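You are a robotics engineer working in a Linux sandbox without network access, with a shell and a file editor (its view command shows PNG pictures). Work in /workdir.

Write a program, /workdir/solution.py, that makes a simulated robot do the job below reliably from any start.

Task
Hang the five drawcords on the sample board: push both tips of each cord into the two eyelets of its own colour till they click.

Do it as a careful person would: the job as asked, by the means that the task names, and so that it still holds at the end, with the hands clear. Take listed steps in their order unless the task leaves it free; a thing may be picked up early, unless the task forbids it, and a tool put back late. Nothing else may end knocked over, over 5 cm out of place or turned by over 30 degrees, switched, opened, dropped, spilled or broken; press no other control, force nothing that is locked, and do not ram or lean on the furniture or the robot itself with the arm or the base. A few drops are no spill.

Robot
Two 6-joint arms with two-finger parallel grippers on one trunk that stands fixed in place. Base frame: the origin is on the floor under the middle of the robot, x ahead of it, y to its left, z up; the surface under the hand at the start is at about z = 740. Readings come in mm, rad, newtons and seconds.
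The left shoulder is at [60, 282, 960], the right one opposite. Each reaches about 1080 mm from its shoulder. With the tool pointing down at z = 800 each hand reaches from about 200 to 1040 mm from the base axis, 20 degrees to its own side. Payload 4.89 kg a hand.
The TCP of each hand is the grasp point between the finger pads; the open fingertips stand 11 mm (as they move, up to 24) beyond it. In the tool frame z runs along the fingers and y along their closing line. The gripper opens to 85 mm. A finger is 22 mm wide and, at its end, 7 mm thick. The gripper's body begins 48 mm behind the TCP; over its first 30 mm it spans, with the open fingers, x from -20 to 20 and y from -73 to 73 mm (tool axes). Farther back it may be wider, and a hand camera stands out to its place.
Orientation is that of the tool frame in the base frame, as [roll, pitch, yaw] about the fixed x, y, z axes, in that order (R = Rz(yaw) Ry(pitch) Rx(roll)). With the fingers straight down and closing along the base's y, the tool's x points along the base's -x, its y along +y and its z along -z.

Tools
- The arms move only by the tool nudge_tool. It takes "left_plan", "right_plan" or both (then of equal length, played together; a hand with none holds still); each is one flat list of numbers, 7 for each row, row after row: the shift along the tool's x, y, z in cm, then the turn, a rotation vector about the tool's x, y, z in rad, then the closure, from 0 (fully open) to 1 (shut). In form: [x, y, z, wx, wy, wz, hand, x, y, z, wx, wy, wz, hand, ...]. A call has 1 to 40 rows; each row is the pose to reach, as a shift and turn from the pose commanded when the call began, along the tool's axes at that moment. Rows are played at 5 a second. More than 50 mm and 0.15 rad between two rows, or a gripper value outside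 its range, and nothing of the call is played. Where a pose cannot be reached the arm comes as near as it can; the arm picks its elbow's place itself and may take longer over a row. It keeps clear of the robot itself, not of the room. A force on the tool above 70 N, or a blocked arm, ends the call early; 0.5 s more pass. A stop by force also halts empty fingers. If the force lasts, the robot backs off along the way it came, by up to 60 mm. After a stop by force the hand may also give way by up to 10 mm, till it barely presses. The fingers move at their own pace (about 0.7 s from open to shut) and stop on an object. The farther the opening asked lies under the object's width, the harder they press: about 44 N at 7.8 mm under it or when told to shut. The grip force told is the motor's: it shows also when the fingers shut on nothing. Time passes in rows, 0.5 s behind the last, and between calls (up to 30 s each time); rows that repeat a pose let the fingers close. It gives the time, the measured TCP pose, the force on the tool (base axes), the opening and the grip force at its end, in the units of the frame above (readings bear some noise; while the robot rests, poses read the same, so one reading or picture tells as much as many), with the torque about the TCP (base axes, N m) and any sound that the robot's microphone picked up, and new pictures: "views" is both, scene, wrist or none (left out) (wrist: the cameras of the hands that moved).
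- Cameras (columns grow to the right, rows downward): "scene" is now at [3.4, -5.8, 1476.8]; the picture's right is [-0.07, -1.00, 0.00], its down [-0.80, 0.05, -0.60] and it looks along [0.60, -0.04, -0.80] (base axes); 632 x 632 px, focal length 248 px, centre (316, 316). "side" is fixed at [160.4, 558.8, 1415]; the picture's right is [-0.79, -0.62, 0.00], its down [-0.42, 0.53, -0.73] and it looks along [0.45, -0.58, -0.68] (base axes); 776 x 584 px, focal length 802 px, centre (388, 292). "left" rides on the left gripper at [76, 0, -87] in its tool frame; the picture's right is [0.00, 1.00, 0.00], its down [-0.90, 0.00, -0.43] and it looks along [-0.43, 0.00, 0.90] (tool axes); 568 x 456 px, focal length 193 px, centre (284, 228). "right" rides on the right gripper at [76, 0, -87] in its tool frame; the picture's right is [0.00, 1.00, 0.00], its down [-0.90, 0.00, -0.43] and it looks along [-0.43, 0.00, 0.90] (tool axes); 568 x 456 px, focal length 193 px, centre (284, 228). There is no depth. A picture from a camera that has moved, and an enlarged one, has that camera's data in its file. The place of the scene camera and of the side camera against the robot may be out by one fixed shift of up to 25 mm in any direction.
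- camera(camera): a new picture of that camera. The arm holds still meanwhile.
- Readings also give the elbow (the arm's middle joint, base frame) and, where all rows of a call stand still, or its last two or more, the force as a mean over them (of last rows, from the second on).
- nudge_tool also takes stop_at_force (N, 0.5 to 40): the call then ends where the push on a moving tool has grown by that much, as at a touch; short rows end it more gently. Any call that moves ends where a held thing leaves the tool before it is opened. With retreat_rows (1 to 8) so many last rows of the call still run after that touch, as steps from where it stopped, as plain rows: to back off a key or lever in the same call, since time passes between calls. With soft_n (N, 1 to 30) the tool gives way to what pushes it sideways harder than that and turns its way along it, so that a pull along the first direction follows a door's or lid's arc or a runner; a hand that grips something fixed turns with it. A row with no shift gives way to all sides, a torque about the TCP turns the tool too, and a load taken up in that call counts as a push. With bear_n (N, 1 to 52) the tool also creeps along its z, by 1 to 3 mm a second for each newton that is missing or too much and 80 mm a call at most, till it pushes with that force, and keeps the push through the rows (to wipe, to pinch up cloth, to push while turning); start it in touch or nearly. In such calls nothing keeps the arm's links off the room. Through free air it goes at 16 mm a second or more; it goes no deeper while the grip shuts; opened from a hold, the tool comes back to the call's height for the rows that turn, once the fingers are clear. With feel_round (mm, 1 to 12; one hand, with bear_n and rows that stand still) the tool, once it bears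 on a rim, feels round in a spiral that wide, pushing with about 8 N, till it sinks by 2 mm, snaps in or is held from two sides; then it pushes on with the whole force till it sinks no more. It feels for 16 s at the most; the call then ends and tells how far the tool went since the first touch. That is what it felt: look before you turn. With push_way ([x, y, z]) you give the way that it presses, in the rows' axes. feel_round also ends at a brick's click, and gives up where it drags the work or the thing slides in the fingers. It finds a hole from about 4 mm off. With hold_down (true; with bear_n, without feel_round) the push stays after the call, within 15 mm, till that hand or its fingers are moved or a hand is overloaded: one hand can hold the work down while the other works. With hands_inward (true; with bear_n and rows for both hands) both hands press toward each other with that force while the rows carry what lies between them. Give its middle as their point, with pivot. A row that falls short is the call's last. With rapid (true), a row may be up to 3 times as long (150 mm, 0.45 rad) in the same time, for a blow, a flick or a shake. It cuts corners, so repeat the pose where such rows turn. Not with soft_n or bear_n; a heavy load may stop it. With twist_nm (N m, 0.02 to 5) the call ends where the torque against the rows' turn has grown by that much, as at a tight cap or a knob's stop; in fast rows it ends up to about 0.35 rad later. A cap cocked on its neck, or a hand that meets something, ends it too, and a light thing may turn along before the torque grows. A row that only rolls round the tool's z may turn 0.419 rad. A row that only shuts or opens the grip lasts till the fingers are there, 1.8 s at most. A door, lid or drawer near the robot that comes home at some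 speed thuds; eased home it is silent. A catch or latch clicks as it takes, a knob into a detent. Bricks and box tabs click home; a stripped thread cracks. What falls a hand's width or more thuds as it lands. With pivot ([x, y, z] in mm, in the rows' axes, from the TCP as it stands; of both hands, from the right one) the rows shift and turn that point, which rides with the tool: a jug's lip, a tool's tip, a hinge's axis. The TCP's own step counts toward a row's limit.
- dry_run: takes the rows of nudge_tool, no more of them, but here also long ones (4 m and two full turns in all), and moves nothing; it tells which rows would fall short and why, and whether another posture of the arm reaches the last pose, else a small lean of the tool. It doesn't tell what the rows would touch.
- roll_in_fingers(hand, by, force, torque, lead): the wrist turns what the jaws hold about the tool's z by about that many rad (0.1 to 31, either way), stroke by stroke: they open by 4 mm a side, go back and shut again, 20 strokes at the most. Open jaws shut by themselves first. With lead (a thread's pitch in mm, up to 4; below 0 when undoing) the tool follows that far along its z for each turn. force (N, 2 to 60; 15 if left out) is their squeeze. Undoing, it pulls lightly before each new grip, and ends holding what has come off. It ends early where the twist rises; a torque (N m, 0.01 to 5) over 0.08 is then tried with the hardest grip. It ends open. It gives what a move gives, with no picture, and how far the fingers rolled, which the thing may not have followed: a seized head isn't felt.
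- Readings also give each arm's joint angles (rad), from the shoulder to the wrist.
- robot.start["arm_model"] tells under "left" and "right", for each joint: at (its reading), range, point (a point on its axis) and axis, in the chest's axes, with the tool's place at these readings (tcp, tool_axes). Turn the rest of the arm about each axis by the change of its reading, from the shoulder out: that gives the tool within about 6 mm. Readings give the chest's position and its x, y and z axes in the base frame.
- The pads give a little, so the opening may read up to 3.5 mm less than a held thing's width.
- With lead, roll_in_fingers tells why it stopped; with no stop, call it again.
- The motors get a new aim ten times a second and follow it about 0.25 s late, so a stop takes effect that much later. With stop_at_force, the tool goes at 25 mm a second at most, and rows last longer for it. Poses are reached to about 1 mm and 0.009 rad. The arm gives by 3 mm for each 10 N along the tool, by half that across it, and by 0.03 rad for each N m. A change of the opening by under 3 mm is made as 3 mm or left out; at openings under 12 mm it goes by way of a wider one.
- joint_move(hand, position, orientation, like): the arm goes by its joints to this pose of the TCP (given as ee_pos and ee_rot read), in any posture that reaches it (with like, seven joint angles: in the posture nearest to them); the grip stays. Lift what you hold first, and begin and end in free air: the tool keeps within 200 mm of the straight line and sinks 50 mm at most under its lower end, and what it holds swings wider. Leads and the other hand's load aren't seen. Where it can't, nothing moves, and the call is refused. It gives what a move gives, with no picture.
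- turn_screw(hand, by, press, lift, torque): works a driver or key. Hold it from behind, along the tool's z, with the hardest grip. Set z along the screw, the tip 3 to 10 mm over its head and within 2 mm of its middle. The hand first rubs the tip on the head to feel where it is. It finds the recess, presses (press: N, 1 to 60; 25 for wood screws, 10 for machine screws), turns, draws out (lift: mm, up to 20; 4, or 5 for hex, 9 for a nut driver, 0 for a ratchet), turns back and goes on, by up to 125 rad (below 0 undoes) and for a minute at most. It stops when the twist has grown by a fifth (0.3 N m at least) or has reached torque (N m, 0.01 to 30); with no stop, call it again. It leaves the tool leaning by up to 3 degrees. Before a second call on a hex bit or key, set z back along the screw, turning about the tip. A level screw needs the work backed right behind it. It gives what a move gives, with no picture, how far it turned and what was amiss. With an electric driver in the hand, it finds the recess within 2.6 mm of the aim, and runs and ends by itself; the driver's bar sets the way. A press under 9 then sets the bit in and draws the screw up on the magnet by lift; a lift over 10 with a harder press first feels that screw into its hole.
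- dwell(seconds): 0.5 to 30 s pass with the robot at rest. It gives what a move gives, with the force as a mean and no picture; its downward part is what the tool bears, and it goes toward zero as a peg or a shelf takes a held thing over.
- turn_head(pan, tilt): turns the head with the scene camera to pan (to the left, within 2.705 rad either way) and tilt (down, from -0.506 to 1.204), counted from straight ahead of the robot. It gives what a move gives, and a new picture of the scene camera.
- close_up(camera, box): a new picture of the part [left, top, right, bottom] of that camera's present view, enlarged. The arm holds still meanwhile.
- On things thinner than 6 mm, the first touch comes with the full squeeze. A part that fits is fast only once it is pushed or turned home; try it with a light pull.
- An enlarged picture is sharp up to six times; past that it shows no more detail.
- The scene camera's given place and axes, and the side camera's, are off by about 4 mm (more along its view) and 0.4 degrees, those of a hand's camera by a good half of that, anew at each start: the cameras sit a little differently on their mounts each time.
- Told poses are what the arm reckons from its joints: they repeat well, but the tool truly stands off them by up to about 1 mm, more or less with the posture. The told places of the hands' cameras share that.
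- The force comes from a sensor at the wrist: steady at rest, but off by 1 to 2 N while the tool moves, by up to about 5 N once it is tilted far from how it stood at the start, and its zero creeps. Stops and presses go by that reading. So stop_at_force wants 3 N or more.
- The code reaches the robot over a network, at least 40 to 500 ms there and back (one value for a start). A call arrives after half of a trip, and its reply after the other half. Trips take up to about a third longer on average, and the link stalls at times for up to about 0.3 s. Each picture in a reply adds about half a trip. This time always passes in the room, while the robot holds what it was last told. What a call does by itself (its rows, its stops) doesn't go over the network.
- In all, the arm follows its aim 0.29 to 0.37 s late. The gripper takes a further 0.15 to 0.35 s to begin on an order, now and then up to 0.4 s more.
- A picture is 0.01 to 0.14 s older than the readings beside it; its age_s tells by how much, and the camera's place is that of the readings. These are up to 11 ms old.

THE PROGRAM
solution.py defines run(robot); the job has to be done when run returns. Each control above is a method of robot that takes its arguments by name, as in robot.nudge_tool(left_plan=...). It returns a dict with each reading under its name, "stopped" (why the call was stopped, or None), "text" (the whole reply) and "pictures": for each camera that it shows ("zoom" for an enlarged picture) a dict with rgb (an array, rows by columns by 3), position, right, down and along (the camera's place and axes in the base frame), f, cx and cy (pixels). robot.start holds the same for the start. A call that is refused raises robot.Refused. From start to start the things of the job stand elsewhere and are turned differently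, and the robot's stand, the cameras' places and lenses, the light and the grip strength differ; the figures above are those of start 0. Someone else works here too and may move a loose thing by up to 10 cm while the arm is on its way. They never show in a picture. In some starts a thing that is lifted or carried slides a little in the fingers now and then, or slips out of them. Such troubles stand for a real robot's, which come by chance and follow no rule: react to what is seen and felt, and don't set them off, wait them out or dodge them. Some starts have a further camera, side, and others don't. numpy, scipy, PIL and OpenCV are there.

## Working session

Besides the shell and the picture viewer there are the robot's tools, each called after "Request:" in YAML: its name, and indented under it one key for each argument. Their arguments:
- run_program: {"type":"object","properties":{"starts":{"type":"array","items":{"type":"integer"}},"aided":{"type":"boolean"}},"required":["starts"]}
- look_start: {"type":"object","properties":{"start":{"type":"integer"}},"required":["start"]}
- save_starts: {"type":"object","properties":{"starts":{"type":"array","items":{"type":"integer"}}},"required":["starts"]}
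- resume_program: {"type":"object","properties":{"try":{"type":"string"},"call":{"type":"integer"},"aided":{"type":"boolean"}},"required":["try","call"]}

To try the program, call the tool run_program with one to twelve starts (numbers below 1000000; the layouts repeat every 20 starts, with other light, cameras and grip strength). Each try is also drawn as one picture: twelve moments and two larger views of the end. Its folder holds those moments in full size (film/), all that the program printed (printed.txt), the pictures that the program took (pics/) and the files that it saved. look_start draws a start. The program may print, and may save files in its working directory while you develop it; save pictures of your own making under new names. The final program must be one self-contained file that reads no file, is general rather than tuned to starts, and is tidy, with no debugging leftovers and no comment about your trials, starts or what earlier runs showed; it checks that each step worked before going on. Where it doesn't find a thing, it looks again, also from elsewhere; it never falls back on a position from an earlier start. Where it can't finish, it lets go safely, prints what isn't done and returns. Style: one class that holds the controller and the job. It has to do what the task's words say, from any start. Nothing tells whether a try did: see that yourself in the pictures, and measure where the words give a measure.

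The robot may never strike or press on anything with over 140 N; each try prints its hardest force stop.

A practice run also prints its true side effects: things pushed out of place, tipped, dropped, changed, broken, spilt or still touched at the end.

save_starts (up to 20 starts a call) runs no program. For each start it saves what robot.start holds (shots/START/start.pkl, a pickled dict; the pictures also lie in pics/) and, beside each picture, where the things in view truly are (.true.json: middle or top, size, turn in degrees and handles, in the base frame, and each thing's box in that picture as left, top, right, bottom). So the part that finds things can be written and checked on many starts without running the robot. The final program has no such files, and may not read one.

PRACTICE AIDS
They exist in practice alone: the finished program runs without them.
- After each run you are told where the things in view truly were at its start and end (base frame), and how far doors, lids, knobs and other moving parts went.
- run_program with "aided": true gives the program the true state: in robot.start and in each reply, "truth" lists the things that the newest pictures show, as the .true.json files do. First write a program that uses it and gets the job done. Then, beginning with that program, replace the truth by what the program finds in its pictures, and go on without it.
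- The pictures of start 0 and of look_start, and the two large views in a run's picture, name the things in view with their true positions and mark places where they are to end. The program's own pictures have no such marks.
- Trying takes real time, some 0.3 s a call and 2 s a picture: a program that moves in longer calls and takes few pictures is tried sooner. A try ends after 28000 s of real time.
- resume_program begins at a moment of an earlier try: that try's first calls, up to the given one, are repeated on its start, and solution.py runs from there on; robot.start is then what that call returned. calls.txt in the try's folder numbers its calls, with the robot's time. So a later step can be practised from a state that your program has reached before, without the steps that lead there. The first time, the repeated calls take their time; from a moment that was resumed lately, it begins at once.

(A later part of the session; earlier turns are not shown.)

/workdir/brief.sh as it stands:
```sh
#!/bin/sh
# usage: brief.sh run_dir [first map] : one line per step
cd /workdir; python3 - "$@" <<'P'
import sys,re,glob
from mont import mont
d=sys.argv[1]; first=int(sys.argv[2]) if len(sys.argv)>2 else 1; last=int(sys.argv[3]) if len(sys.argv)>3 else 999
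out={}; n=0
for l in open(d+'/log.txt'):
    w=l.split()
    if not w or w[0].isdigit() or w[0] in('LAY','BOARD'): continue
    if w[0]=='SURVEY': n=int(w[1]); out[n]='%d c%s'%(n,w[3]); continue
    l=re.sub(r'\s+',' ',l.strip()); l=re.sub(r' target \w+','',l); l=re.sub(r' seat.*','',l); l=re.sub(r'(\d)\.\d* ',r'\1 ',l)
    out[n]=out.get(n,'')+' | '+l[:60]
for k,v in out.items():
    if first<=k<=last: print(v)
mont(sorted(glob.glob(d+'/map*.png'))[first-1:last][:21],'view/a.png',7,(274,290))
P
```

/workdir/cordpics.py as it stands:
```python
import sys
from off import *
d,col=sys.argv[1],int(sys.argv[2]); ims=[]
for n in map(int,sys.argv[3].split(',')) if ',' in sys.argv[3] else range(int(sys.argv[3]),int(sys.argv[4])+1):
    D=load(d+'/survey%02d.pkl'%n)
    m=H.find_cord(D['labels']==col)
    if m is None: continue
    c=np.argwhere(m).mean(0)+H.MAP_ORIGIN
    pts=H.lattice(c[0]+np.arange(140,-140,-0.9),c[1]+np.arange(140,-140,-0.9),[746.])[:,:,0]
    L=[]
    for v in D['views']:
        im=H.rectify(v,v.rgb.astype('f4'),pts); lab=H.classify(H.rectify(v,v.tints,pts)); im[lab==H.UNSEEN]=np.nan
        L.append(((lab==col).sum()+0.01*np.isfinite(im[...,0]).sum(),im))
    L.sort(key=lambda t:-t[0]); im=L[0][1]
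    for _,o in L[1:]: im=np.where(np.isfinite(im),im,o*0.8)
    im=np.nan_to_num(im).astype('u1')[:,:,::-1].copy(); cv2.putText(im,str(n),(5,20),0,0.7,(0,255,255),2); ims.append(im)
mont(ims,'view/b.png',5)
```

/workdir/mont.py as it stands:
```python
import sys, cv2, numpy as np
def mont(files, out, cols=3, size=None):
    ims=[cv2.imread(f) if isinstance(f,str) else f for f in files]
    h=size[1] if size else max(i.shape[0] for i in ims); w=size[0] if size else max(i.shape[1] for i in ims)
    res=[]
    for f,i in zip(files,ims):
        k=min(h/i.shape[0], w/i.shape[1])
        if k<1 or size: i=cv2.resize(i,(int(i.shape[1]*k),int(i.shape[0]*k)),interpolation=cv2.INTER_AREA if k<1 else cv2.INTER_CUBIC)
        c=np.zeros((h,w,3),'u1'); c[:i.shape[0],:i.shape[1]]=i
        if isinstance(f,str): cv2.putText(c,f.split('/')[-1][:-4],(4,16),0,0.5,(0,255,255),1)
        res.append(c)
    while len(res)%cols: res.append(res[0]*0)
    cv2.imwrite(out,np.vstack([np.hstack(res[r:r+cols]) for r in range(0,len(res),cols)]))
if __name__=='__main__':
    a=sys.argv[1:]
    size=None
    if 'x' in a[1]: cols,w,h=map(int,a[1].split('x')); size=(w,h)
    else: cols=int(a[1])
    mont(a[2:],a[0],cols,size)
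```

Request:
run_program:
  starts: [0,13,14,16,17,18,19]
  aided: true

```text
start 0: the program ran to its end; ended at 488 s after 257 calls; force stops 0; side effects: none; picture: runs/024_start0/film.png
truly, at the start (base frame, mm): red drawcord middle [566.0, 104.0, 743.0]; red cord tip middle [655.0, 109.0, 746.0], turned -101.0 degrees; red cord tip middle [647.0, 68.0, 746.0], turned -101.0 degrees; yellow drawcord middle [564.0, 246.0, 743.0]; yellow cord tip middle [654.0, 247.0, 746.0], turned -106.0 degrees; yellow cord tip middle [643.0, 207.0, 746.0], turned -106.0 degrees; blue drawcord middle [496.0, -127.0, 743.0]; blue cord tip middle [574.0, -85.0, 746.0], turned -75.0 degrees; blue cord tip middle [585.0, -125.0, 746.0], turned -75.0 degrees; white drawcord middle [560.0, -23.0, 743.0]; white cord tip middle [640.0, 15.0, 746.0], turned -78.0 degrees; white cord tip middle [649.0, -26.0, 746.0], turned -78.0 degrees; black drawcord middle [573.0, -237.0, 743.0]; black cord tip middle [656.0, -204.0, 746.0], turned -82.0 degrees; black cord tip middle [662.0, -245.0, 746.0], turned -82.0 degrees; large lock housing middle [685.0, 374.0, 766.0], turned -90.0 degrees
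truly, at the end (base frame, mm): red drawcord middle [599.0, 153.0, 780.0]; red cord tip middle [684.0, 172.0, 792.0], turned -90.0 degrees; red cord tip middle [684.0, 132.0, 792.0], turned -90.0 degrees; yellow drawcord middle [599.0, 68.0, 779.0]; yellow cord tip middle [684.0, 92.0, 792.0], turned -90.0 degrees; yellow cord tip middle [684.0, 52.0, 792.0], turned -90.0 degrees; blue drawcord middle [599.0, -7.0, 779.0]; blue cord tip middle [684.0, 12.0, 792.0], turned -90.0 degrees; blue cord tip middle [684.0, -28.0, 792.0], turned -89.0 degrees; white drawcord middle [599.0, -86.0, 780.0]; white cord tip middle [683.0, -68.0, 792.0], turned -90.0 degrees; white cord tip middle [684.0, -108.0, 792.0], turned -90.0 degrees; black drawcord middle [599.0, -166.0, 778.0]; black cord tip middle [684.0, -148.0, 792.0], turned -90.0 degrees; black cord tip middle [684.0, -188.0, 792.0], turned -90.0 degrees; large lock spring middle [500.0, 290.0, 763.0], turned -90.0 degrees
All five cords are hung.
surveys 15 clock 487.2

start 13: the program ran to its end; ended at 493 s after 257 calls; force stops 0; side effects: none; picture: runs/024_start13/film.png
truly, at the start (base frame, mm): red drawcord middle [628.0, 24.0, 743.0]; red cord tip middle [711.0, 54.0, 746.0], turned -84.0 degrees; red cord tip middle [716.0, 12.0, 746.0], turned -84.0 degrees; yellow drawcord middle [584.0, 128.0, 743.0]; yellow cord tip middle [653.0, 185.0, 746.0], turned -64.0 degrees; yellow cord tip middle [671.0, 147.0, 746.0], turned -64.0 degrees; blue drawcord middle [561.0, -127.0, 743.0]; blue cord tip middle [649.0, -109.0, 746.0], turned -92.0 degrees; blue cord tip middle [647.0, -151.0, 746.0], turned -92.0 degrees; white drawcord middle [576.0, -43.0, 743.0]; white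 cord tip middle [661.0, -18.0, 746.0], turned -87.0 degrees; white cord tip middle [664.0, -60.0, 746.0], turned -87.0 degrees; black drawcord middle [574.0, -268.0, 743.0]; black cord tip middle [651.0, -225.0, 746.0], turned -74.0 degrees; black cord tip middle [663.0, -265.0, 746.0], turned -74.0 degrees; large lock housing middle [735.0, 325.0, 766.0], turned -90.0 degrees
truly, at the end (base frame, mm): red drawcord middle [649.0, 103.0, 780.0]; red cord tip middle [734.0, 123.0, 792.0], turned -90.0 degrees; red cord tip middle [734.0, 82.0, 792.0], turned -90.0 degrees; yellow drawcord middle [649.0, 23.0, 778.0]; yellow cord tip middle [734.0, 43.0, 792.0], turned -90.0 degrees; yellow cord tip middle [733.0, 2.0, 792.0], turned -90.0 degrees; blue drawcord middle [649.0, -56.0, 778.0]; blue cord tip middle [734.0, -37.0, 792.0], turned -90.0 degrees; blue cord tip middle [734.0, -77.0, 792.0], turned -90.0 degrees; white drawcord middle [649.0, -136.0, 780.0]; white cord tip middle [734.0, -117.0, 792.0], turned -90.0 degrees; white cord tip middle [734.0, -158.0, 792.0], turned -90.0 degrees; black drawcord middle [649.0, -216.0, 778.0]; black cord tip middle [734.0, -197.0, 792.0], turned -90.0 degrees; black cord tip middle [734.0, -237.0, 792.0], turned -90.0 degrees; large lock spring middle [550.0, 240.0, 763.0], turned -90.0 degrees
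All five cords are hung.
surveys 15 clock 491.4

start 14: the program ran to its end; ended at 461 s after 253 calls; force stops 0; side effects: none; picture: runs/024_start14/film.png
truly, at the start (base frame, mm): red drawcord middle [481.0, 27.0, 743.0]; red cord tip middle [545.0, 88.0, 746.0], turned -60.0 degrees; red cord tip middle [566.0, 52.0, 746.0], turned -60.0 degrees; yellow drawcord middle [637.0, 237.0, 743.0]; yellow cord tip middle [722.0, 262.0, 746.0], turned -87.0 degrees; yellow cord tip middle [724.0, 220.0, 746.0], turned -87.0 degrees; blue drawcord middle [491.0, -76.0, 743.0]; blue cord tip middle [580.0, -79.0, 746.0], turned -106.0 degrees; blue cord tip middle [569.0, -119.0, 746.0], turned -106.0 degrees; white drawcord middle [572.0, -99.0, 746.0]; white cord tip middle [642.0, -54.0, 746.0], turned -63.0 degrees; white cord tip middle [661.0, -91.0, 746.0], turned -63.0 degrees; black drawcord middle [556.0, -256.0, 743.0]; black cord tip middle [640.0, -226.0, 746.0], turned -84.0 degrees; black cord tip middle [644.0, -268.0, 746.0], turned -84.0 degrees; large lock spring middle [500.0, 290.0, 763.0], turned -90.0 degrees
truly, at the end (base frame, mm): red drawcord middle [598.0, 154.0, 780.0]; red cord tip middle [684.0, 173.0, 792.0], turned -90.0 degrees; red cord tip middle [683.0, 133.0, 792.0], turned -90.0 degrees; yellow drawcord middle [599.0, 74.0, 780.0]; yellow cord tip middle [684.0, 93.0, 792.0], turned -90.0 degrees; yellow cord tip middle [684.0, 52.0, 792.0], turned -90.0 degrees; blue drawcord middle [599.0, -6.0, 780.0]; blue cord tip middle [684.0, 13.0, 792.0], turned -90.0 degrees; blue cord tip middle [684.0, -27.0, 792.0], turned -90.0 degrees; white drawcord middle [601.0, -76.0, 783.0]; white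 cord tip middle [684.0, -67.0, 792.0], turned -90.0 degrees; white cord tip middle [684.0, -107.0, 792.0], turned -90.0 degrees; black drawcord middle [599.0, -166.0, 779.0]; black cord tip middle [684.0, -147.0, 792.0], turned -90.0 degrees; black cord tip middle [684.0, -187.0, 792.0], turned -90.0 degrees; large lock spring middle [500.0, 290.0, 763.0], turned -90.0 degrees
Setback: the fingers did not come down on the table
All five cords are hung.
surveys 15 clock 459.7

start 16: the program ran to its end; ended at 468 s after 276 calls; force stops 0; side effects: none; picture: runs/024_start16/film.png
truly, at the start (base frame, mm): red drawcord middle [492.0, 72.0, 743.0]; red cord tip middle [574.0, 107.0, 746.0], turned -81.0 degrees; red cord tip middle [581.0, 66.0, 746.0], turned -81.0 degrees; yellow drawcord middle [498.0, 229.0, 743.0]; yellow cord tip middle [585.0, 208.0, 746.0], turned -117.0 degrees; yellow cord tip middle [566.0, 171.0, 746.0], turned -117.0 degrees; blue drawcord middle [479.0, -70.0, 743.0]; blue cord tip middle [568.0, -67.0, 746.0], turned -102.0 degrees; blue cord tip middle [559.0, -108.0, 746.0], turned -102.0 degrees; white drawcord middle [591.0, -61.0, 743.0]; white cord tip middle [650.0, -58.0, 746.0], turned -61.0 degrees; white cord tip middle [671.0, -94.0, 746.0], turned -61.0 degrees; black drawcord middle [531.0, -161.0, 743.0]; black cord tip middle [618.0, -178.0, 746.0], turned -115.0 degrees; black cord tip middle [601.0, -216.0, 746.0], turned -115.0 degrees; large lock spring middle [500.0, 290.0, 763.0], turned -90.0 degrees
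truly, at the end (base frame, mm): red drawcord middle [599.0, 153.0, 779.0]; red cord tip middle [684.0, 172.0, 792.0], turned -90.0 degrees; red cord tip middle [684.0, 132.0, 792.0], turned -89.0 degrees; yellow drawcord middle [599.0, 73.0, 778.0]; yellow cord tip middle [684.0, 92.0, 792.0], turned -90.0 degrees; yellow cord tip middle [684.0, 52.0, 792.0], turned -89.0 degrees; blue drawcord middle [599.0, -6.0, 778.0]; blue cord tip middle [684.0, 12.0, 792.0], turned -90.0 degrees; blue cord tip middle [684.0, -28.0, 792.0], turned -90.0 degrees; white drawcord middle [640.0, -45.0, 792.0]; white cord tip middle [684.0, -108.0, 792.0], turned -90.0 degrees; white cord tip middle [684.0, -68.0, 792.0], turned -89.0 degrees; black drawcord middle [599.0, -166.0, 778.0]; black cord tip middle [684.0, -148.0, 792.0], turned -90.0 degrees; black cord tip middle [684.0, -188.0, 792.0], turned -90.0 degrees; large lock spring middle [500.0, 291.0, 763.0], turned -90.0 degrees
All five cords are hung.
surveys 16 clock 467.4

start 17: the program ran to its end; ended at 386 s after 240 calls; force stops 0; side effects: none; picture: runs/024_start17/film.png
truly, at the start (base frame, mm): red drawcord middle [562.0, 77.0, 743.0]; red cord tip middle [650.0, 91.0, 746.0], turned -95.0 degrees; red cord tip middle [647.0, 49.0, 746.0], turned -95.0 degrees; yellow drawcord middle [514.0, 210.0, 743.0]; yellow cord tip middle [599.0, 184.0, 746.0], turned -121.0 degrees; yellow cord tip middle [578.0, 148.0, 746.0], turned -121.0 degrees; blue drawcord middle [538.0, -133.0, 743.0]; blue cord tip middle [605.0, -75.0, 746.0], turned -64.0 degrees; blue cord tip middle [624.0, -109.0, 746.0], turned -62.0 degrees; white drawcord middle [575.0, -47.0, 743.0]; white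 cord tip middle [654.0, -8.0, 746.0], turned -77.0 degrees; white cord tip middle [664.0, -48.0, 746.0], turned -77.0 degrees; black drawcord middle [580.0, -223.0, 743.0]; black cord tip middle [668.0, -210.0, 746.0], turned -95.0 degrees; black cord tip middle [664.0, -252.0, 746.0], turned -95.0 degrees; large lock housing middle [685.0, 374.0, 766.0], turned -90.0 degrees
truly, at the end (base frame, mm): red drawcord middle [599.0, 153.0, 780.0]; red cord tip middle [684.0, 172.0, 792.0], turned -90.0 degrees; red cord tip middle [684.0, 132.0, 792.0], turned -90.0 degrees; yellow drawcord middle [599.0, 73.0, 778.0]; yellow cord tip middle [684.0, 92.0, 792.0], turned -90.0 degrees; yellow cord tip middle [684.0, 52.0, 792.0], turned -90.0 degrees; blue drawcord middle [598.0, -7.0, 780.0]; blue cord tip middle [684.0, 12.0, 792.0], turned -90.0 degrees; blue cord tip middle [684.0, -28.0, 792.0], turned -90.0 degrees; white drawcord middle [599.0, -86.0, 778.0]; white cord tip middle [684.0, -68.0, 792.0], turned -90.0 degrees; white cord tip middle [684.0, -108.0, 792.0], turned -90.0 degrees; black drawcord middle [599.0, -167.0, 778.0]; black cord tip middle [684.0, -148.0, 792.0], turned -90.0 degrees; black cord tip middle [684.0, -188.0, 792.0], turned -90.0 degrees; large lock spring middle [500.0, 290.0, 763.0], turned -90.0 degrees
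All five cords are hung.
surveys 14 clock 385.9

start 18: the program ran to its end; ended at 602 s after 312 calls; force stops 0; side effects: none; picture: runs/024_start18/film.png
truly, at the start (base frame, mm): red drawcord middle [591.0, -1.0, 743.0]; red cord tip middle [661.0, 54.0, 746.0], turned -66.0 degrees; red cord tip middle [678.0, 16.0, 746.0], turned -66.0 degrees; yellow drawcord middle [576.0, 149.0, 743.0]; yellow cord tip middle [662.0, 168.0, 746.0], turned -91.0 degrees; yellow cord tip middle [662.0, 127.0, 746.0], turned -91.0 degrees; blue drawcord middle [556.0, -127.0, 743.0]; blue cord tip middle [644.0, -116.0, 746.0], turned -96.0 degrees; blue cord tip middle [640.0, -158.0, 746.0], turned -96.0 degrees; white drawcord middle [628.0, -135.0, 751.0]; white cord tip middle [713.0, -108.0, 746.0], turned -88.0 degrees; white cord tip middle [714.0, -150.0, 746.0], turned -88.0 degrees; black drawcord middle [522.0, -226.0, 743.0]; black cord tip middle [610.0, -224.0, 746.0], turned -102.0 degrees; black cord tip middle [601.0, -265.0, 746.0], turned -102.0 degrees; large lock housing middle [735.0, 324.0, 766.0], turned -90.0 degrees
truly, at the end (base frame, mm): red drawcord middle [649.0, 103.0, 780.0]; red cord tip middle [734.0, 122.0, 792.0], turned -90.0 degrees; red cord tip middle [734.0, 82.0, 792.0], turned -89.0 degrees; yellow drawcord middle [649.0, 23.0, 778.0]; yellow cord tip middle [734.0, 42.0, 792.0], turned -90.0 degrees; yellow cord tip middle [733.0, 2.0, 792.0], turned -89.0 degrees; blue drawcord middle [649.0, -57.0, 778.0]; blue cord tip middle [734.0, -38.0, 792.0], turned -90.0 degrees; blue cord tip middle [734.0, -78.0, 792.0], turned -90.0 degrees; white drawcord middle [649.0, -143.0, 789.0];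 white cord tip middle [734.0, -118.0, 792.0], turned -90.0 degrees; white cord tip middle [734.0, -158.0, 792.0], turned -89.0 degrees; black drawcord middle [649.0, -216.0, 778.0]; black cord tip middle [734.0, -198.0, 792.0], turned -90.0 degrees; black cord tip middle [734.0, -238.0, 792.0], turned -90.0 degrees; spring rack middle [550.0, 297.0, 750.0], turned -90.0 degrees
Setback: the tip did not click into its eyelet
All five cords are hung.
surveys 17 clock 601.0

start 19: the program ran to its end; ended at 513 s after 278 calls; force stops 0; side effects: none; picture: runs/024_start19/film.png
truly, at the start (base frame, mm): red drawcord middle [519.0, 109.0, 743.0]; red cord tip middle [608.0, 97.0, 746.0], turned -112.0 degrees; red cord tip middle [592.0, 58.0, 746.0], turned -112.0 degrees; yellow drawcord middle [530.0, 231.0, 743.0]; yellow cord tip middle [618.0, 227.0, 746.0], turned -106.0 degrees; yellow cord tip middle [607.0, 187.0, 746.0], turned -106.0 degrees; blue drawcord middle [493.0, -90.0, 743.0]; blue cord tip middle [579.0, -68.0, 746.0], turned -89.0 degrees; blue cord tip middle [580.0, -109.0, 746.0], turned -89.0 degrees; white drawcord middle [559.0, -18.0, 743.0]; white cord tip middle [644.0, 8.0, 746.0], turned -87.0 degrees; white cord tip middle [647.0, -34.0, 746.0], turned -86.0 degrees; black drawcord middle [583.0, -131.0, 743.0]; black cord tip middle [669.0, -98.0, 746.0], turned -102.0 degrees; black cord tip middle [661.0, -139.0, 746.0], turned -102.0 degrees; large lock housing middle [685.0, 374.0, 766.0], turned -90.0 degrees
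truly, at the end (base frame, mm): red drawcord middle [599.0, 152.0, 780.0]; red cord tip middle [684.0, 172.0, 792.0], turned -90.0 degrees; red cord tip middle [684.0, 132.0, 792.0], turned -89.0 degrees; yellow drawcord middle [599.0, 73.0, 780.0]; yellow cord tip middle [684.0, 92.0, 792.0], turned -90.0 degrees; yellow cord tip middle [684.0, 52.0, 792.0], turned -89.0 degrees; blue drawcord middle [599.0, -7.0, 778.0]; blue cord tip middle [684.0, 12.0, 792.0], turned -90.0 degrees; blue cord tip middle [684.0, -28.0, 792.0], turned -89.0 degrees; white drawcord middle [599.0, -86.0, 778.0]; white cord tip middle [684.0, -68.0, 792.0], turned -90.0 degrees; white cord tip middle [684.0, -108.0, 792.0], turned -89.0 degrees; black drawcord middle [608.0, -196.0, 778.0]; black cord tip middle [684.0, -148.0, 792.0], turned -90.0 degrees; black cord tip middle [684.0, -188.0, 792.0], turned -89.0 degrees; large lock spring middle [500.0, 290.0, 763.0], turned -90.0 degrees
All five cords are hung.
surveys 16 clock 511.7
```

View /workdir/runs/024_start16/film.png

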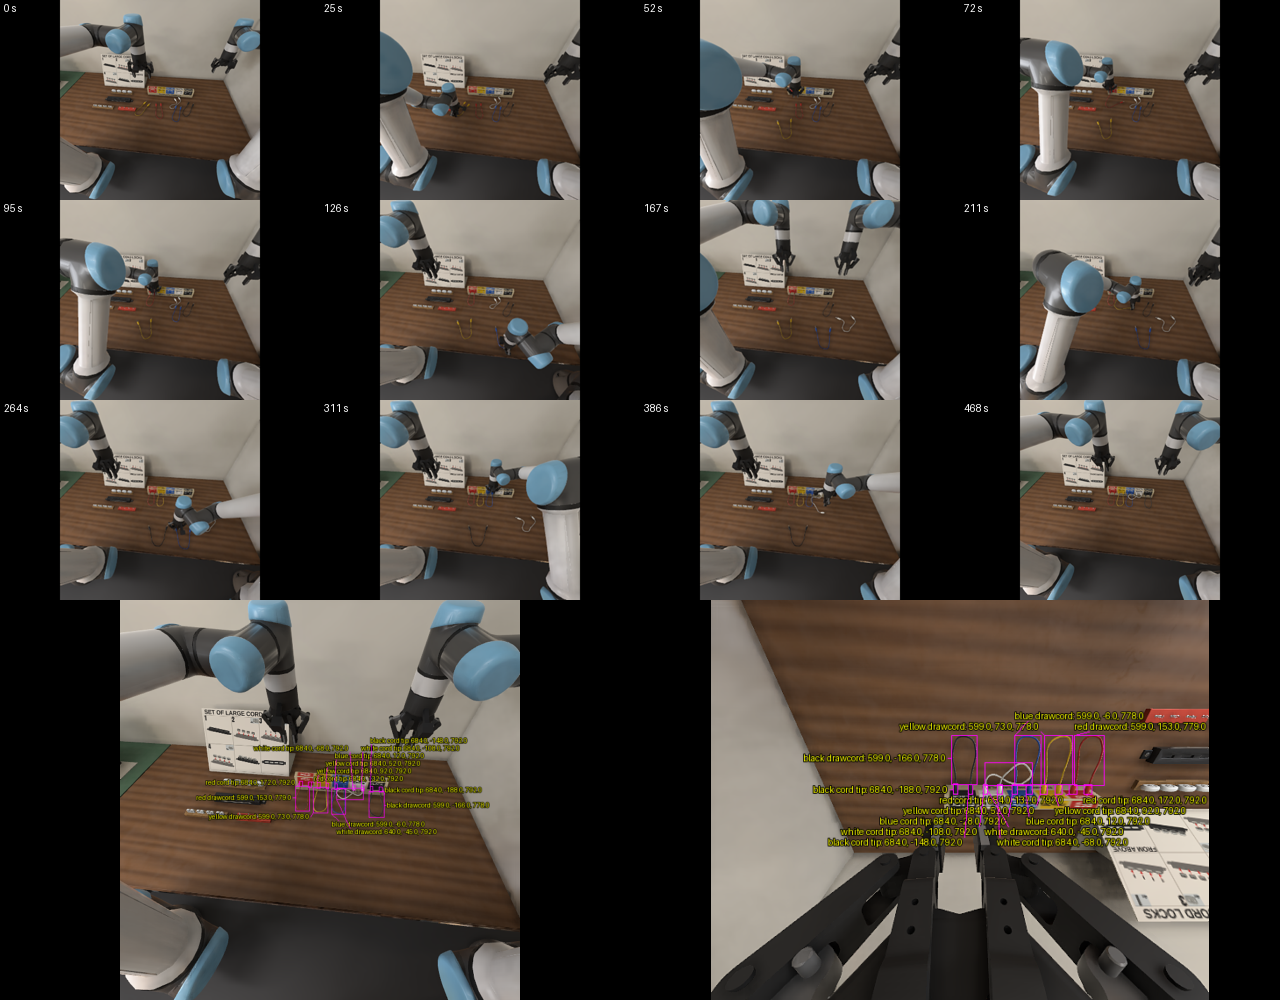

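```bash
cd /workdir; for s in 16 18 19 14; do echo == $s; ./brief.sh runs/024_start$s | cut -c1-220; done
```

```text
== 16
1 c16 | PICK left yellow [448 254 1.22] pinch
2 c33 | PICK left red [562 105 0.14] tip | PLUG left 0 True t 3.9
3 c51 | FREE red 0 [ -83 -124.] -63 | PICK left red [598 63 -1 ] tip | PLUG left 1 True t 3.8
4 c68 | PICK right blue [425 -61 1.22] pinch
5 c85 | PICK right white [546 -27 1.22] pinch
6 c102 | PICK left yellow [372 219 0.57] tip | PLUG left 2 True t 3.8
7 c120 | FREE yellow 2 [-140 -137.] -84 | PICK left yellow [547 -29 -1.46] tip | PLUG left 3 True t 3.8
8 c137 | PICK right black [ 483 -134 0.87] pinch
9 c154 | PICK right blue [351 -69 0.24] tip | PLUG right 4 True t 3.8
10 c172 | FREE blue 4 [-161 -145.] -93 | PICK right blue [ 529 -116 -1.63] tip | PLUG right 5 True t 3.9
11 c189 | PICK right white [ 367 -296 -1.4] pinch
12 c206 | PICK right white [328 -87 1.24] tip | PLUG right 7 True t 3.8
13 c224 | FREE white 7 [-180 -27.] -86 | PICK right white [ 509 -119 -1 ] tip | PLUG right 6 True t 3.9
14 c241 | PICK right black [339 126 0.42] tip | PLUG right 8 True t 3.7
15 c259 | FREE black 8 [-197 -135.] -106 | PICK right black [ 498 -267 -1.86] tip | PLUG right 9 True t 3.7
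16 c276
== 18
1 c14 | PICK left yellow [523 149 -1.4] pinch
2 c31 | PICK left red [654 50 0.41] tip | PLUG left 0 True t 6.1
3 c50 | FREE red 0 [ -86 -124.] -66 | PICK left red [648 11 -1.15] tip | PLUG left 1 True t 4.3
4 c67 | PICK right white [ 581 -137 1.57] pinch
5 c85 | PICK left blue [ 504 -127 1.4] pinch
6 c102 | PICK left yellow [411 43 0.16] tip | PLUG left 2 False t 24.3 | SETBACK the tip did not click into its eyelet
7 c132 | PICK left yellow [559 43 0 ] tip | SIGHT yaw 6 h 6 tilt -3 | PLUG left 2 True t 4.3
8 c155 | FREE yellow 2 [-106 -136.] -68 | PICK left yellow [628 -80 -1.19] tip | PLUG left 3 True t 3.9
9 c172 | PICK right black [ 471 -214 1.22] pinch
10 c189 | PICK left blue [402 231 0 ] tip | PLUG left 4 True t 4.3
11 c207 | FREE blue 4 [-140 -137.] -84 | PICK right blue [ 598 -160 -1.46] tip | PLUG right 5 True t 4.3
12 c224 | PICK right white [ 383 -164 -1.22] pinch
13 c242 | PICK right white [ 428 -144 0.27] tip | PLUG right 6 True t 4.3
14 c260 | FREE white 6 [ -77 -127.] -63 | PICK right white [ 655 -232 -1.09] tip | PLUG right 7 True t 4.3
15 c277 | PICK right black [397 45 0 ] tip | PLUG right 8 True t 4.3
16 c295 | FREE black 8 [-189 -137.] -103 | PICK right black [ 554 -320 -1 ] tip | PLUG right 9 True t 4.1
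17 c312
== 19
1 c14 | PICK left yellow [476 242 1.57] pinch
2 c31 | PICK right white [503 -20 1.4] pinch
3 c48 | PICK left red [599 100 -0.38] tip | PLUG left 0 True t 4.2
4 c66 | FREE red 0 [-127 -134.] -80 | PICK left red [559 52 -1 ] tip | PLUG left 1 True t 3.8
5 c83 | PICK right blue [437 -96 1.57] pinch
6 c100 | PICK left yellow [364 67 -0.07] tip | PLUG left 2 True t 4.0
7 c118 | FREE yellow 2 [ -92 -128.] -64 | PICK left yellow [590 -22 -1.12] tip | PLUG left 3 True t 4.0
8 c135 | PICK right black [ 528 -145 1.22] pinch
9 c152 | PICK right blue [394 -94 -0.31] tip | PLUG right 4 True t 4.1
10 c170 | FREE blue 4 [-168 -144.] -97 | PICK right blue [ 523 -117 -1.69] tip | PLUG right 5 True t 4.0
11 c187 | PICK right white [ 489 -234 0.35] tip | PLUG right 6 True t 4.2
12 c205 | FREE white 6 [-197 -139.] -106 | PICK right white [ 498 -192 -1.86] tip | PLUG right 7 True t 4.0
13 c222 | PICK left black [230 52 1.57] pinch
14 c239 | PICK right black [326 -30 0.17] tip | PLUG right 8 True t 4.0
15 c257 | FREE black 8 [ -98 -177.] -85 | PICK right black [ 592 -310 -1.48] tip | PLUG right 9 True t 18.9
16 c278
== 14
1 c14 | PICK left red [537 84 0.52] tip | PLUG left 0 True t 4.1
2 c32 | FREE red 0 [ -58 -109.] -48 | PICK left red [622 75 -0.84] tip | PLUG left 1 True t 3.8
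3 c49 | PICK right white [523 -96 1.4] pinch | SETBACK the fingers did not come down on the table
4 c62 | PICK right white [524 -95 1.4] pinch
5 c79 | PICK right blue [441 -61 1.05] pinch
6 c96 | PICK left yellow [582 235 -1.4] pinch
7 c113 | PICK left yellow [510 -28 -0.45] tip | PLUG left 2 True t 4.1
8 c131 | FREE yellow 2 [ -96 -127.] -66 | PICK left yellow [588 -19 -1.16] tip | PLUG left 3 True t 4.2
9 c148 | PICK right blue [352 -80 0.25] tip | PLUG right 4 True t 4.2
10 c166 | FREE blue 4 [-111 -139.] -72 | PICK right blue [ 574 -110 -1.26] tip | PLUG right 5 True t 4.2
11 c183 | PICK left white [296 169 1.26] tip | PLUG left 6 True t 4.1
12 c201 | FREE white 6 [-121 -116.] -69 | PICK right white [ 562 -167 -1.21] tip | PLUG right 7 True t 4.1
13 c218 | PICK right black [ 631 -227 0.07] tip | PLUG right 8 True t 4.2
14 c236 | FREE black 8 [-114 -126.] -77 | PICK right black [ 571 -257 -1.34] tip | PLUG right 9 True t 4.2
15 c253
```

```bash
cd /workdir; python3 cordpics.py runs/023_start15 3 10 19; cp view/b.png view/b15.png; python3 cordpics.py runs/023_start31 2 9 18; cp view/b.png view/b31.png
```

```text
(no output)
```

View /workdir/view/b15.png

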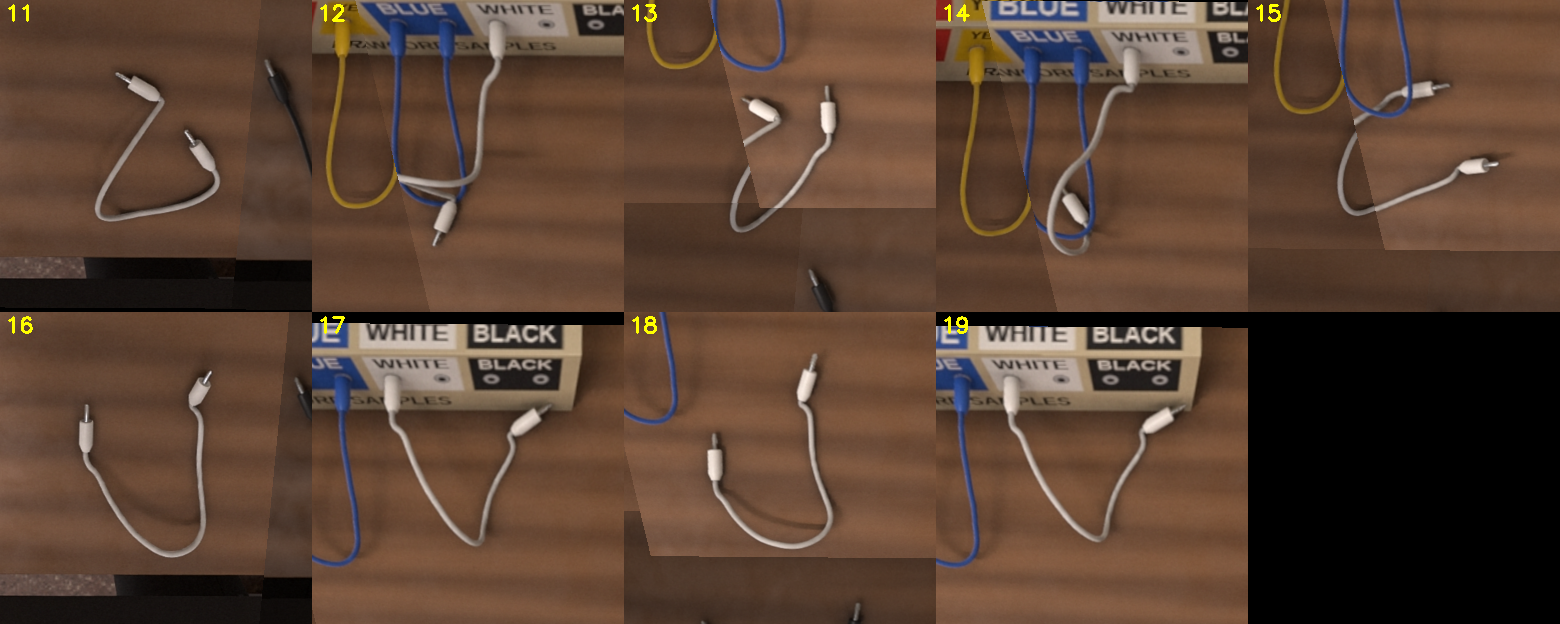

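View /workdir/view/b31.png

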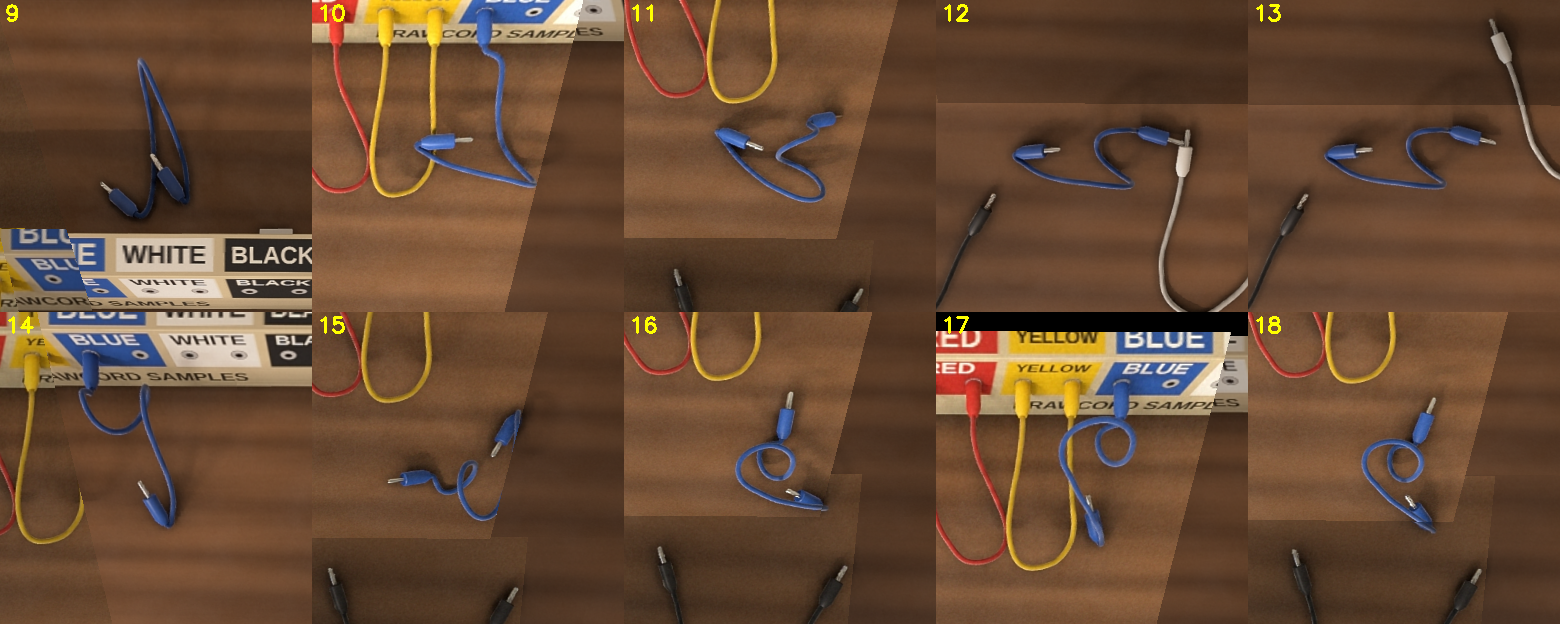

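```bash
cd /workdir; cat resume.py; echo -----; cat exp.py | tail -30; echo ----; cat mont.py; awk '/^SURVEY 9 /,/^SURVEY 11 /' runs/023_start31/log.txt | cut -c1-200
```

```text
def resumed(robot):
    global LOG
    LOG=open('log.txt','w')
    st=dict(robot.start); pics={}
    for h in SIDES:
        r=robot.camera(camera=h); pics[h]=r['pictures'][h]
    st=dict(robot.dwell(seconds=0.5)); st['pictures']=pics
    class R:
        start=st
        def __getattr__(s,k): return getattr(robot,k)
    s=Dev(R()); s.limit=LIMIT
    s.move({hand: s.rest(hand) for hand in SIDES})
    for hand in SIDES: s.calibrate(hand)
    s.locate_board(); s.survey(); s.clicked=set(s.filled); s.read_map()
    return s
-----
    s.locate_board(); s.survey(); s.clicked=set(s.filled); s.read_map()
    return s
def run(robot):
    s=resumed(robot); out=[]
    def shots(c):
        m=s.cords.get(c)
        if m is None: return
        n,g=cv2.connectedComponents(opened(m,4).astype('u1')); tips=find_tips(m)
        for k in range(1,n):
            p=np.argwhere(g==k).mean(0)+MAP_ORIGIN
            near=[t for t in tips if np.linalg.norm(t[:2]-p)<25]
            yaw=near[0][2] if near else 0.0
            hand='right' if p[1]<60 else 'left'
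            if not reaches(hand,p): continue
            sp=np.append(p,wrist_yaw(hand,np.append(p,yaw))); vs=[]
            for off in (0,-160,160):
                q=placed(sp,(0.0,off))
                if q[1]*SIDES[hand]<-200 or q[1]*SIDES[hand]>380: continue
                s.move({partner(hand):s.rest(partner(hand)),hand:[upright(hand,q,HOVER_Z+(20 if off else 60),sp[2]),upright(hand,q,HOVER_Z,sp[2])]})
                v=s.look(hand,placed(sp,lattice([-55,55],[-55,55],[0.0,40.0]))); vs.append({k:x for k,x in vars(v).items() if k!='tints'})
            out.append(dict(colour=c,spot=sp,views=vs,known=bool(near)))
            pickle.dump(out,open('tips.pkl','wb'))
    c=s.pending()[0]
    shots(c)
    for other in s.pending()[1:]: shots(other)
    if not s.filled&set(s.eyelets_of(c)):
      for k in range(3):
        try: s.target=c; s.lay_aside(c)
        except RuntimeError as e: s.free_hands()
        s.survey(); shots(c)
----
import sys, cv2, numpy as np
def mont(files, out, cols=3, size=None):
    ims=[cv2.imread(f) if isinstance(f,str) else f for f in files]
    h=size[1] if size else max(i.shape[0] for i in ims); w=size[0] if size else max(i.shape[1] for i in ims)
    res=[]
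    for f,i in zip(files,ims):
        k=min(h/i.shape[0], w/i.shape[1])
        if k<1 or size: i=cv2.resize(i,(int(i.shape[1]*k),int(i.shape[0]*k)),interpolation=cv2.INTER_AREA if k<1 else cv2.INTER_CUBIC)
        c=np.zeros((h,w,3),'u1'); c[:i.shape[0],:i.shape[1]]=i
        if isinstance(f,str): cv2.putText(c,f.split('/')[-1][:-4],(4,16),0,0.5,(0,255,255),1)
        res.append(c)
    while len(res)%cols: res.append(res[0]*0)
    cv2.imwrite(out,np.vstack([np.hstack(res[r:r+cols]) for r in range(0,len(res),cols)]))
if __name__=='__main__':
    a=sys.argv[1:]
    size=None
    if 'x' in a[1]: cols,w,h=map(int,a[1].split('x')); size=(w,h)
    else: cols=int(a[1])
    mont(a[2:],a[0],cols,size)
SURVEY 9 call 180 t 343.2 cpu 1.3 filled [0, 1, 2, 3] clicked 4 edge -481.0 {'blue': 2393, 'white': 2285, 'black': 2001}
  PICK right blue [834.9  -32.07   0.87] tip target blue
    181 348.6 l 11 [ 470.4  330.4 1119.9   -0.     0.     0. ] err [ 0.4  0.4 -0.1] F [0.4, 0.0, 0.1] w 21.1   
    181 348.6 r 11 [835.3  -31.7  880.2    0.87  -0.    -0.01] err [0.4  0.37 0.2 ] F [0.4, 0.4, 0.4] w 21.5   
    183 351.4 l 5 [ 469.4  329.2 1119.9   -0.     0.     0. ] err [-0.6 -0.8 -0.1] F [0.1, 0.5, 0.7] w 21.1   
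    183 351.4 r 5 [712.6   71.4  880.6    0.87  -0.     0.  ] err [-0.41 -0.18  0.6 ] F [0.4, -0.2, 0.7] w 21.5   
    185 354.4 r 4 [834.2  -31.3  880.1    0.84  -0.    -0.  ] err [ 0.53 -0.22  0.1 ] F [-0.2, 0.2, -0.2] w 21.5   
  SIGHT yaw 48 h 4.8 tilt 0
    186 356.3 r 4 [833.6  -31.   784.3    0.84   0.     0.  ] err [-0.07  0.08  0.3 ] F [0.5, -0.1, -0.2] w 21.5   
    187 359.1 r 9 [833.2  -31.   763.5    0.84   0.     0.  ] err [-0.47  0.08  5.5 ] F [-0.2, -0.1, 0.9] w 21.5 {'stop_at_force': 4.0}  9 (right hand): the force on the tool changed by as muc 
    188 360.4 r 1 [834.5  -30.8  764.5    0.84   0.    -0.  ] err [0.83 0.28 0.  ] F [0.0, -0.1, -0.3] w 21.5   
    189 362.1 r 1 [834.4  -30.8  764.5    0.84   0.    -0.  ] err [-0.1  0.   0. ] F [-0.3, -0.1, -0.4] w 11.5   
  LAY [698.6   12.21 811.69  -0.     0.     0.  ] 3.34
    190 369.3 r 31 [ 424.1  -43.2 1011.6   -0.     0.     0. ] err [ 0.16 -0.98 -0.09] F [0.0, -0.3, -0.3] w 11.5   
    191 373.2 r 14 [698.5   11.7  812.    -0.    -0.    -0.01] err [-0.1  -0.51  0.31] F [-0.4, 0.0, -0.1] w 11.5   
    192 374.5 r 1 [705.4  12.8 811.7  -0.   -0.    0. ] err [-0.24  0.63  0.01] F [-0.2, -0.4, -0.2] w 11.5   
    193 377.8 r 18 [727.8   12.4  810.7   -0.     0.02   0.  ] err [-30.84   0.46  -0.99] F [-0.9, 1.0, -1.4] w 11.5 {'stop_at_force': 22.0}  12 (right hand): the force on the tool changed by as mu ['
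  PLUG right 4 True t 4.6 seat [ 1.2   0.32 -0.99  0.    0.02  0.  ]
  UNFOLD right 4
    194 379.9 r 1 [728.2   11.5  811.7   -0.     0.01   0.  ] err [ 0.4 -0.9  1. ] F [0.0, 0.2, -0.7] w 44.4   
    195 386.5 r 28 [641.8   12.8  772.5   -0.01  -0.    -0.01] err [ 0.2   0.35 -0.19] F [1.2, -0.1, -0.7] w 44.4   
    196 388.4 r 1 [641.9   12.7  772.5   -0.01  -0.    -0.01] err [ 0.1 -0.1  0. ] F [0.9, -0.3, -0.6] w 3.3   
    197 390.3 r 4 [641.2  12.8 800.6  -0.    0.    0. ] err [-0.4   0.35 -0.09] F [-0.8, -0.6, -1.1] w 3.3   
    198 394.9 r 39 [631.2  12.5 800.8  -0.   -0.    0. ] err [16.6  -0.07  0.11] F [2.6, -0.3, -0.2] w 3.3 {'stop_at_force': 3.0}  18 (right hand): the force on the tool changed by as mu 
  held
    199 396.8 r 1 [631.3  12.4 800.7  -0.   -0.    0. ] err [ 0.1 -0.1 -0.1] F [0.0, -0.2, -0.1] w 21.1   
    200 398.3 r 2 [631.4  12.4 879.5  -0.   -0.    0. ] err [ 0.1  0.  -0.5] F [0.7, 0.1, -1.2] w 21.1   
    201 401.0 l 8 [ 601.3   162.8  1119.9    -0.      0.25    0.  ] err [ 0.04  0.17 -0.1 ] F [0.1, -0.5, -0.1] w 21.1   
    201 401.0 r 8 [ 600.2  -176.6  1120.7    -0.01    0.25   -0.  ] err [0.43 0.76 0.7 ] F [0.1, 0.4, -0.9] w 21.1   
    204 404.1 l 3 [ 600.6   162.3  1119.7    -0.     -0.09   -0.  ] err [-0.66 -0.33 -0.3 ] F [-0.1, -0.1, -0.2] w 21.1   
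    204 404.1 r 3 [ 600.   -177.1  1120.3    -0.01   -0.09   -0.  ] err [0.23 0.26 0.3 ] F [0.4, 0.0, -0.4] w 21.1   
SURVEY 10 call 206 t 404.1 cpu 0.9 filled [0, 1, 2, 3, 4] clicked 5 edge -481.0 {'blue': 1421, 'white': 2304, 'black': 1997}
  FREE blue 4 [-93.  11.] -93
  FREE blue 4 [-94.  47.] 51
  UNPLUG right 4
    207 409.4 l 10 [ 471.1  330.6 1119.6   -0.    -0.    -0. ] err [ 1.1  0.6 -0.4] F [0.4, 0.2, 0.3] w 21.1   
    207 409.4 r 10 [726.7   12.3  846.1   -0.01  -0.    -0.  ] err [1.1  0.21 0.1 ] F [0.3, 0.6, 0.1] w 21.1   
    208 412.9 r 12 [725.7   12.   811.1   -0.01  -0.    -0.  ] err [ 0.1  -0.09  0.1 ] F [0.0, -0.4, 0.2] w 21.1 {'stop_at_force': 5.0}  
    209 414.5 r 1 [725.6  12.1 811.    0.   -0.   -0. ] err [-0.1  0.1 -0.1] F [-0.1, 0.1, 0.2] w 11.5   
    210 417.0 r 7 [700.5  12.  811.8  -0.    0.   -0. ] err [-0.1 -0.2  0.8] F [0.3, 0.1, -0.8] w 11.5   ['heard: pop']
    211 420.9 r 14 [555.2  13.6 790.   -0.    0.   -0. ] err [-0.4   0.97  0.  ] F [0.0, 0.1, 0.1] w 11.5   
    212 423.9 r 9 [555.7  12.4 768.3  -0.    0.   -0. ] err [ 0.1  -0.23  3.3 ] F [-0.1, -0.4, 1.0] w 11.5 {'stop_at_force': 4.0}  9 (right hand): the force on the tool changed by as muc 
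    213 425.5 r 1 [555.6  12.4 768.4  -0.    0.   -0. ] err [-0.1  0.   0.1] F [0.2, -0.2, -0.2] w 21.5   
    214 427.4 r 4 [555.8  12.5 880.   -0.    0.    0. ] err [0.2 0.1 0. ] F [0.1, 0.2, -0.3] w 21.5   
    215 430.1 l 8 [ 601.6   162.4  1120.1    -0.01    0.25    0.  ] err [ 0.34 -0.23  0.1 ] F [0.2, 0.3, -0.3] w 21.1   
    215 430.1 r 8 [ 598.2  -178.9  1119.3    -0.01    0.24    0.  ] err [-1.57 -1.54 -0.7 ] F [-0.1, 0.2, -0.9] w 21.5   
    218 433.2 l 3 [ 600.4  162.9 1120.3   -0.    -0.1   -0. ] err [-0.86  0.27  0.3 ] F [0.9, 0.3, 0.2] w 21.1   
    218 433.2 r 3 [ 599.6  -177.   1119.7    -0.     -0.09   -0.  ] err [-0.17  0.36 -0.3 ] F [0.3, 0.3, -0.3] w 21.5   
SURVEY 11 call 220 t 433.2 cpu 0.8 filled [0, 1, 2, 3] clicked 4 edge -481.0 {'blue': 1932, 'white': 2303, 'black': 2014}
```

```bash
cd /workdir; ls runs | tr '\n' ' '; echo; grep -l -i "draw" runs/*/log.txt; ls runs/018* | head -40; grep -l draw_straight -r --include=*.py . 
```

```text
002_start0 003_start0 004_start0 005_start0 006_start0 007_start0 008_start111 008_start115 009_start101 009_start102 009_start103 009_start104 009_start105 009_start106 009_start107 009_start108 009_start109 009_start110 009_start112 009_start114 010_start0 011_start0 012_start0 013_start0 014_start1 014_start11 014_start15 015_start11 015_start15 016_start10 016_start12 016_start2 016_start3 016_start4 016_start5 016_start6 016_start7 016_start8 016_start9 017_start11 017_start15 017_start31 017_start35 018_start11 018_start15 018_start31 018_start35 019_start11 020_start35 021_start11 022_start35 023_start11 023_start15 023_start31 023_start35 024_start0 024_start13 024_start14 024_start16 024_start17 024_start18 024_start19 
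runs/017_start11/log.txt
runs/017_start31/log.txt
runs/017_start35/log.txt
runs/018_start11:
calls.txt
film
film.png
log.txt
map01.png
map02.png
map03.png
map04.png
map05.png
map06.png
map07.png
map08.png
map09.png
map10.png
map11.png
map12.png
map13.png
map14.png
map15.png
map16.png
map17.png
map18.png
map19.png
map20.png
map21.png
map22.png
map23.png
map24.png
map25.png
map26.png
map27.png
map28.png
map29.png
map30.png
map31.png
map32.png
pics
printed.txt
solution.py
./runs/017_start15/solution.py
./runs/017_start11/solution.py
./runs/017_start31/solution.py
./runs/017_start35/solution.py
```

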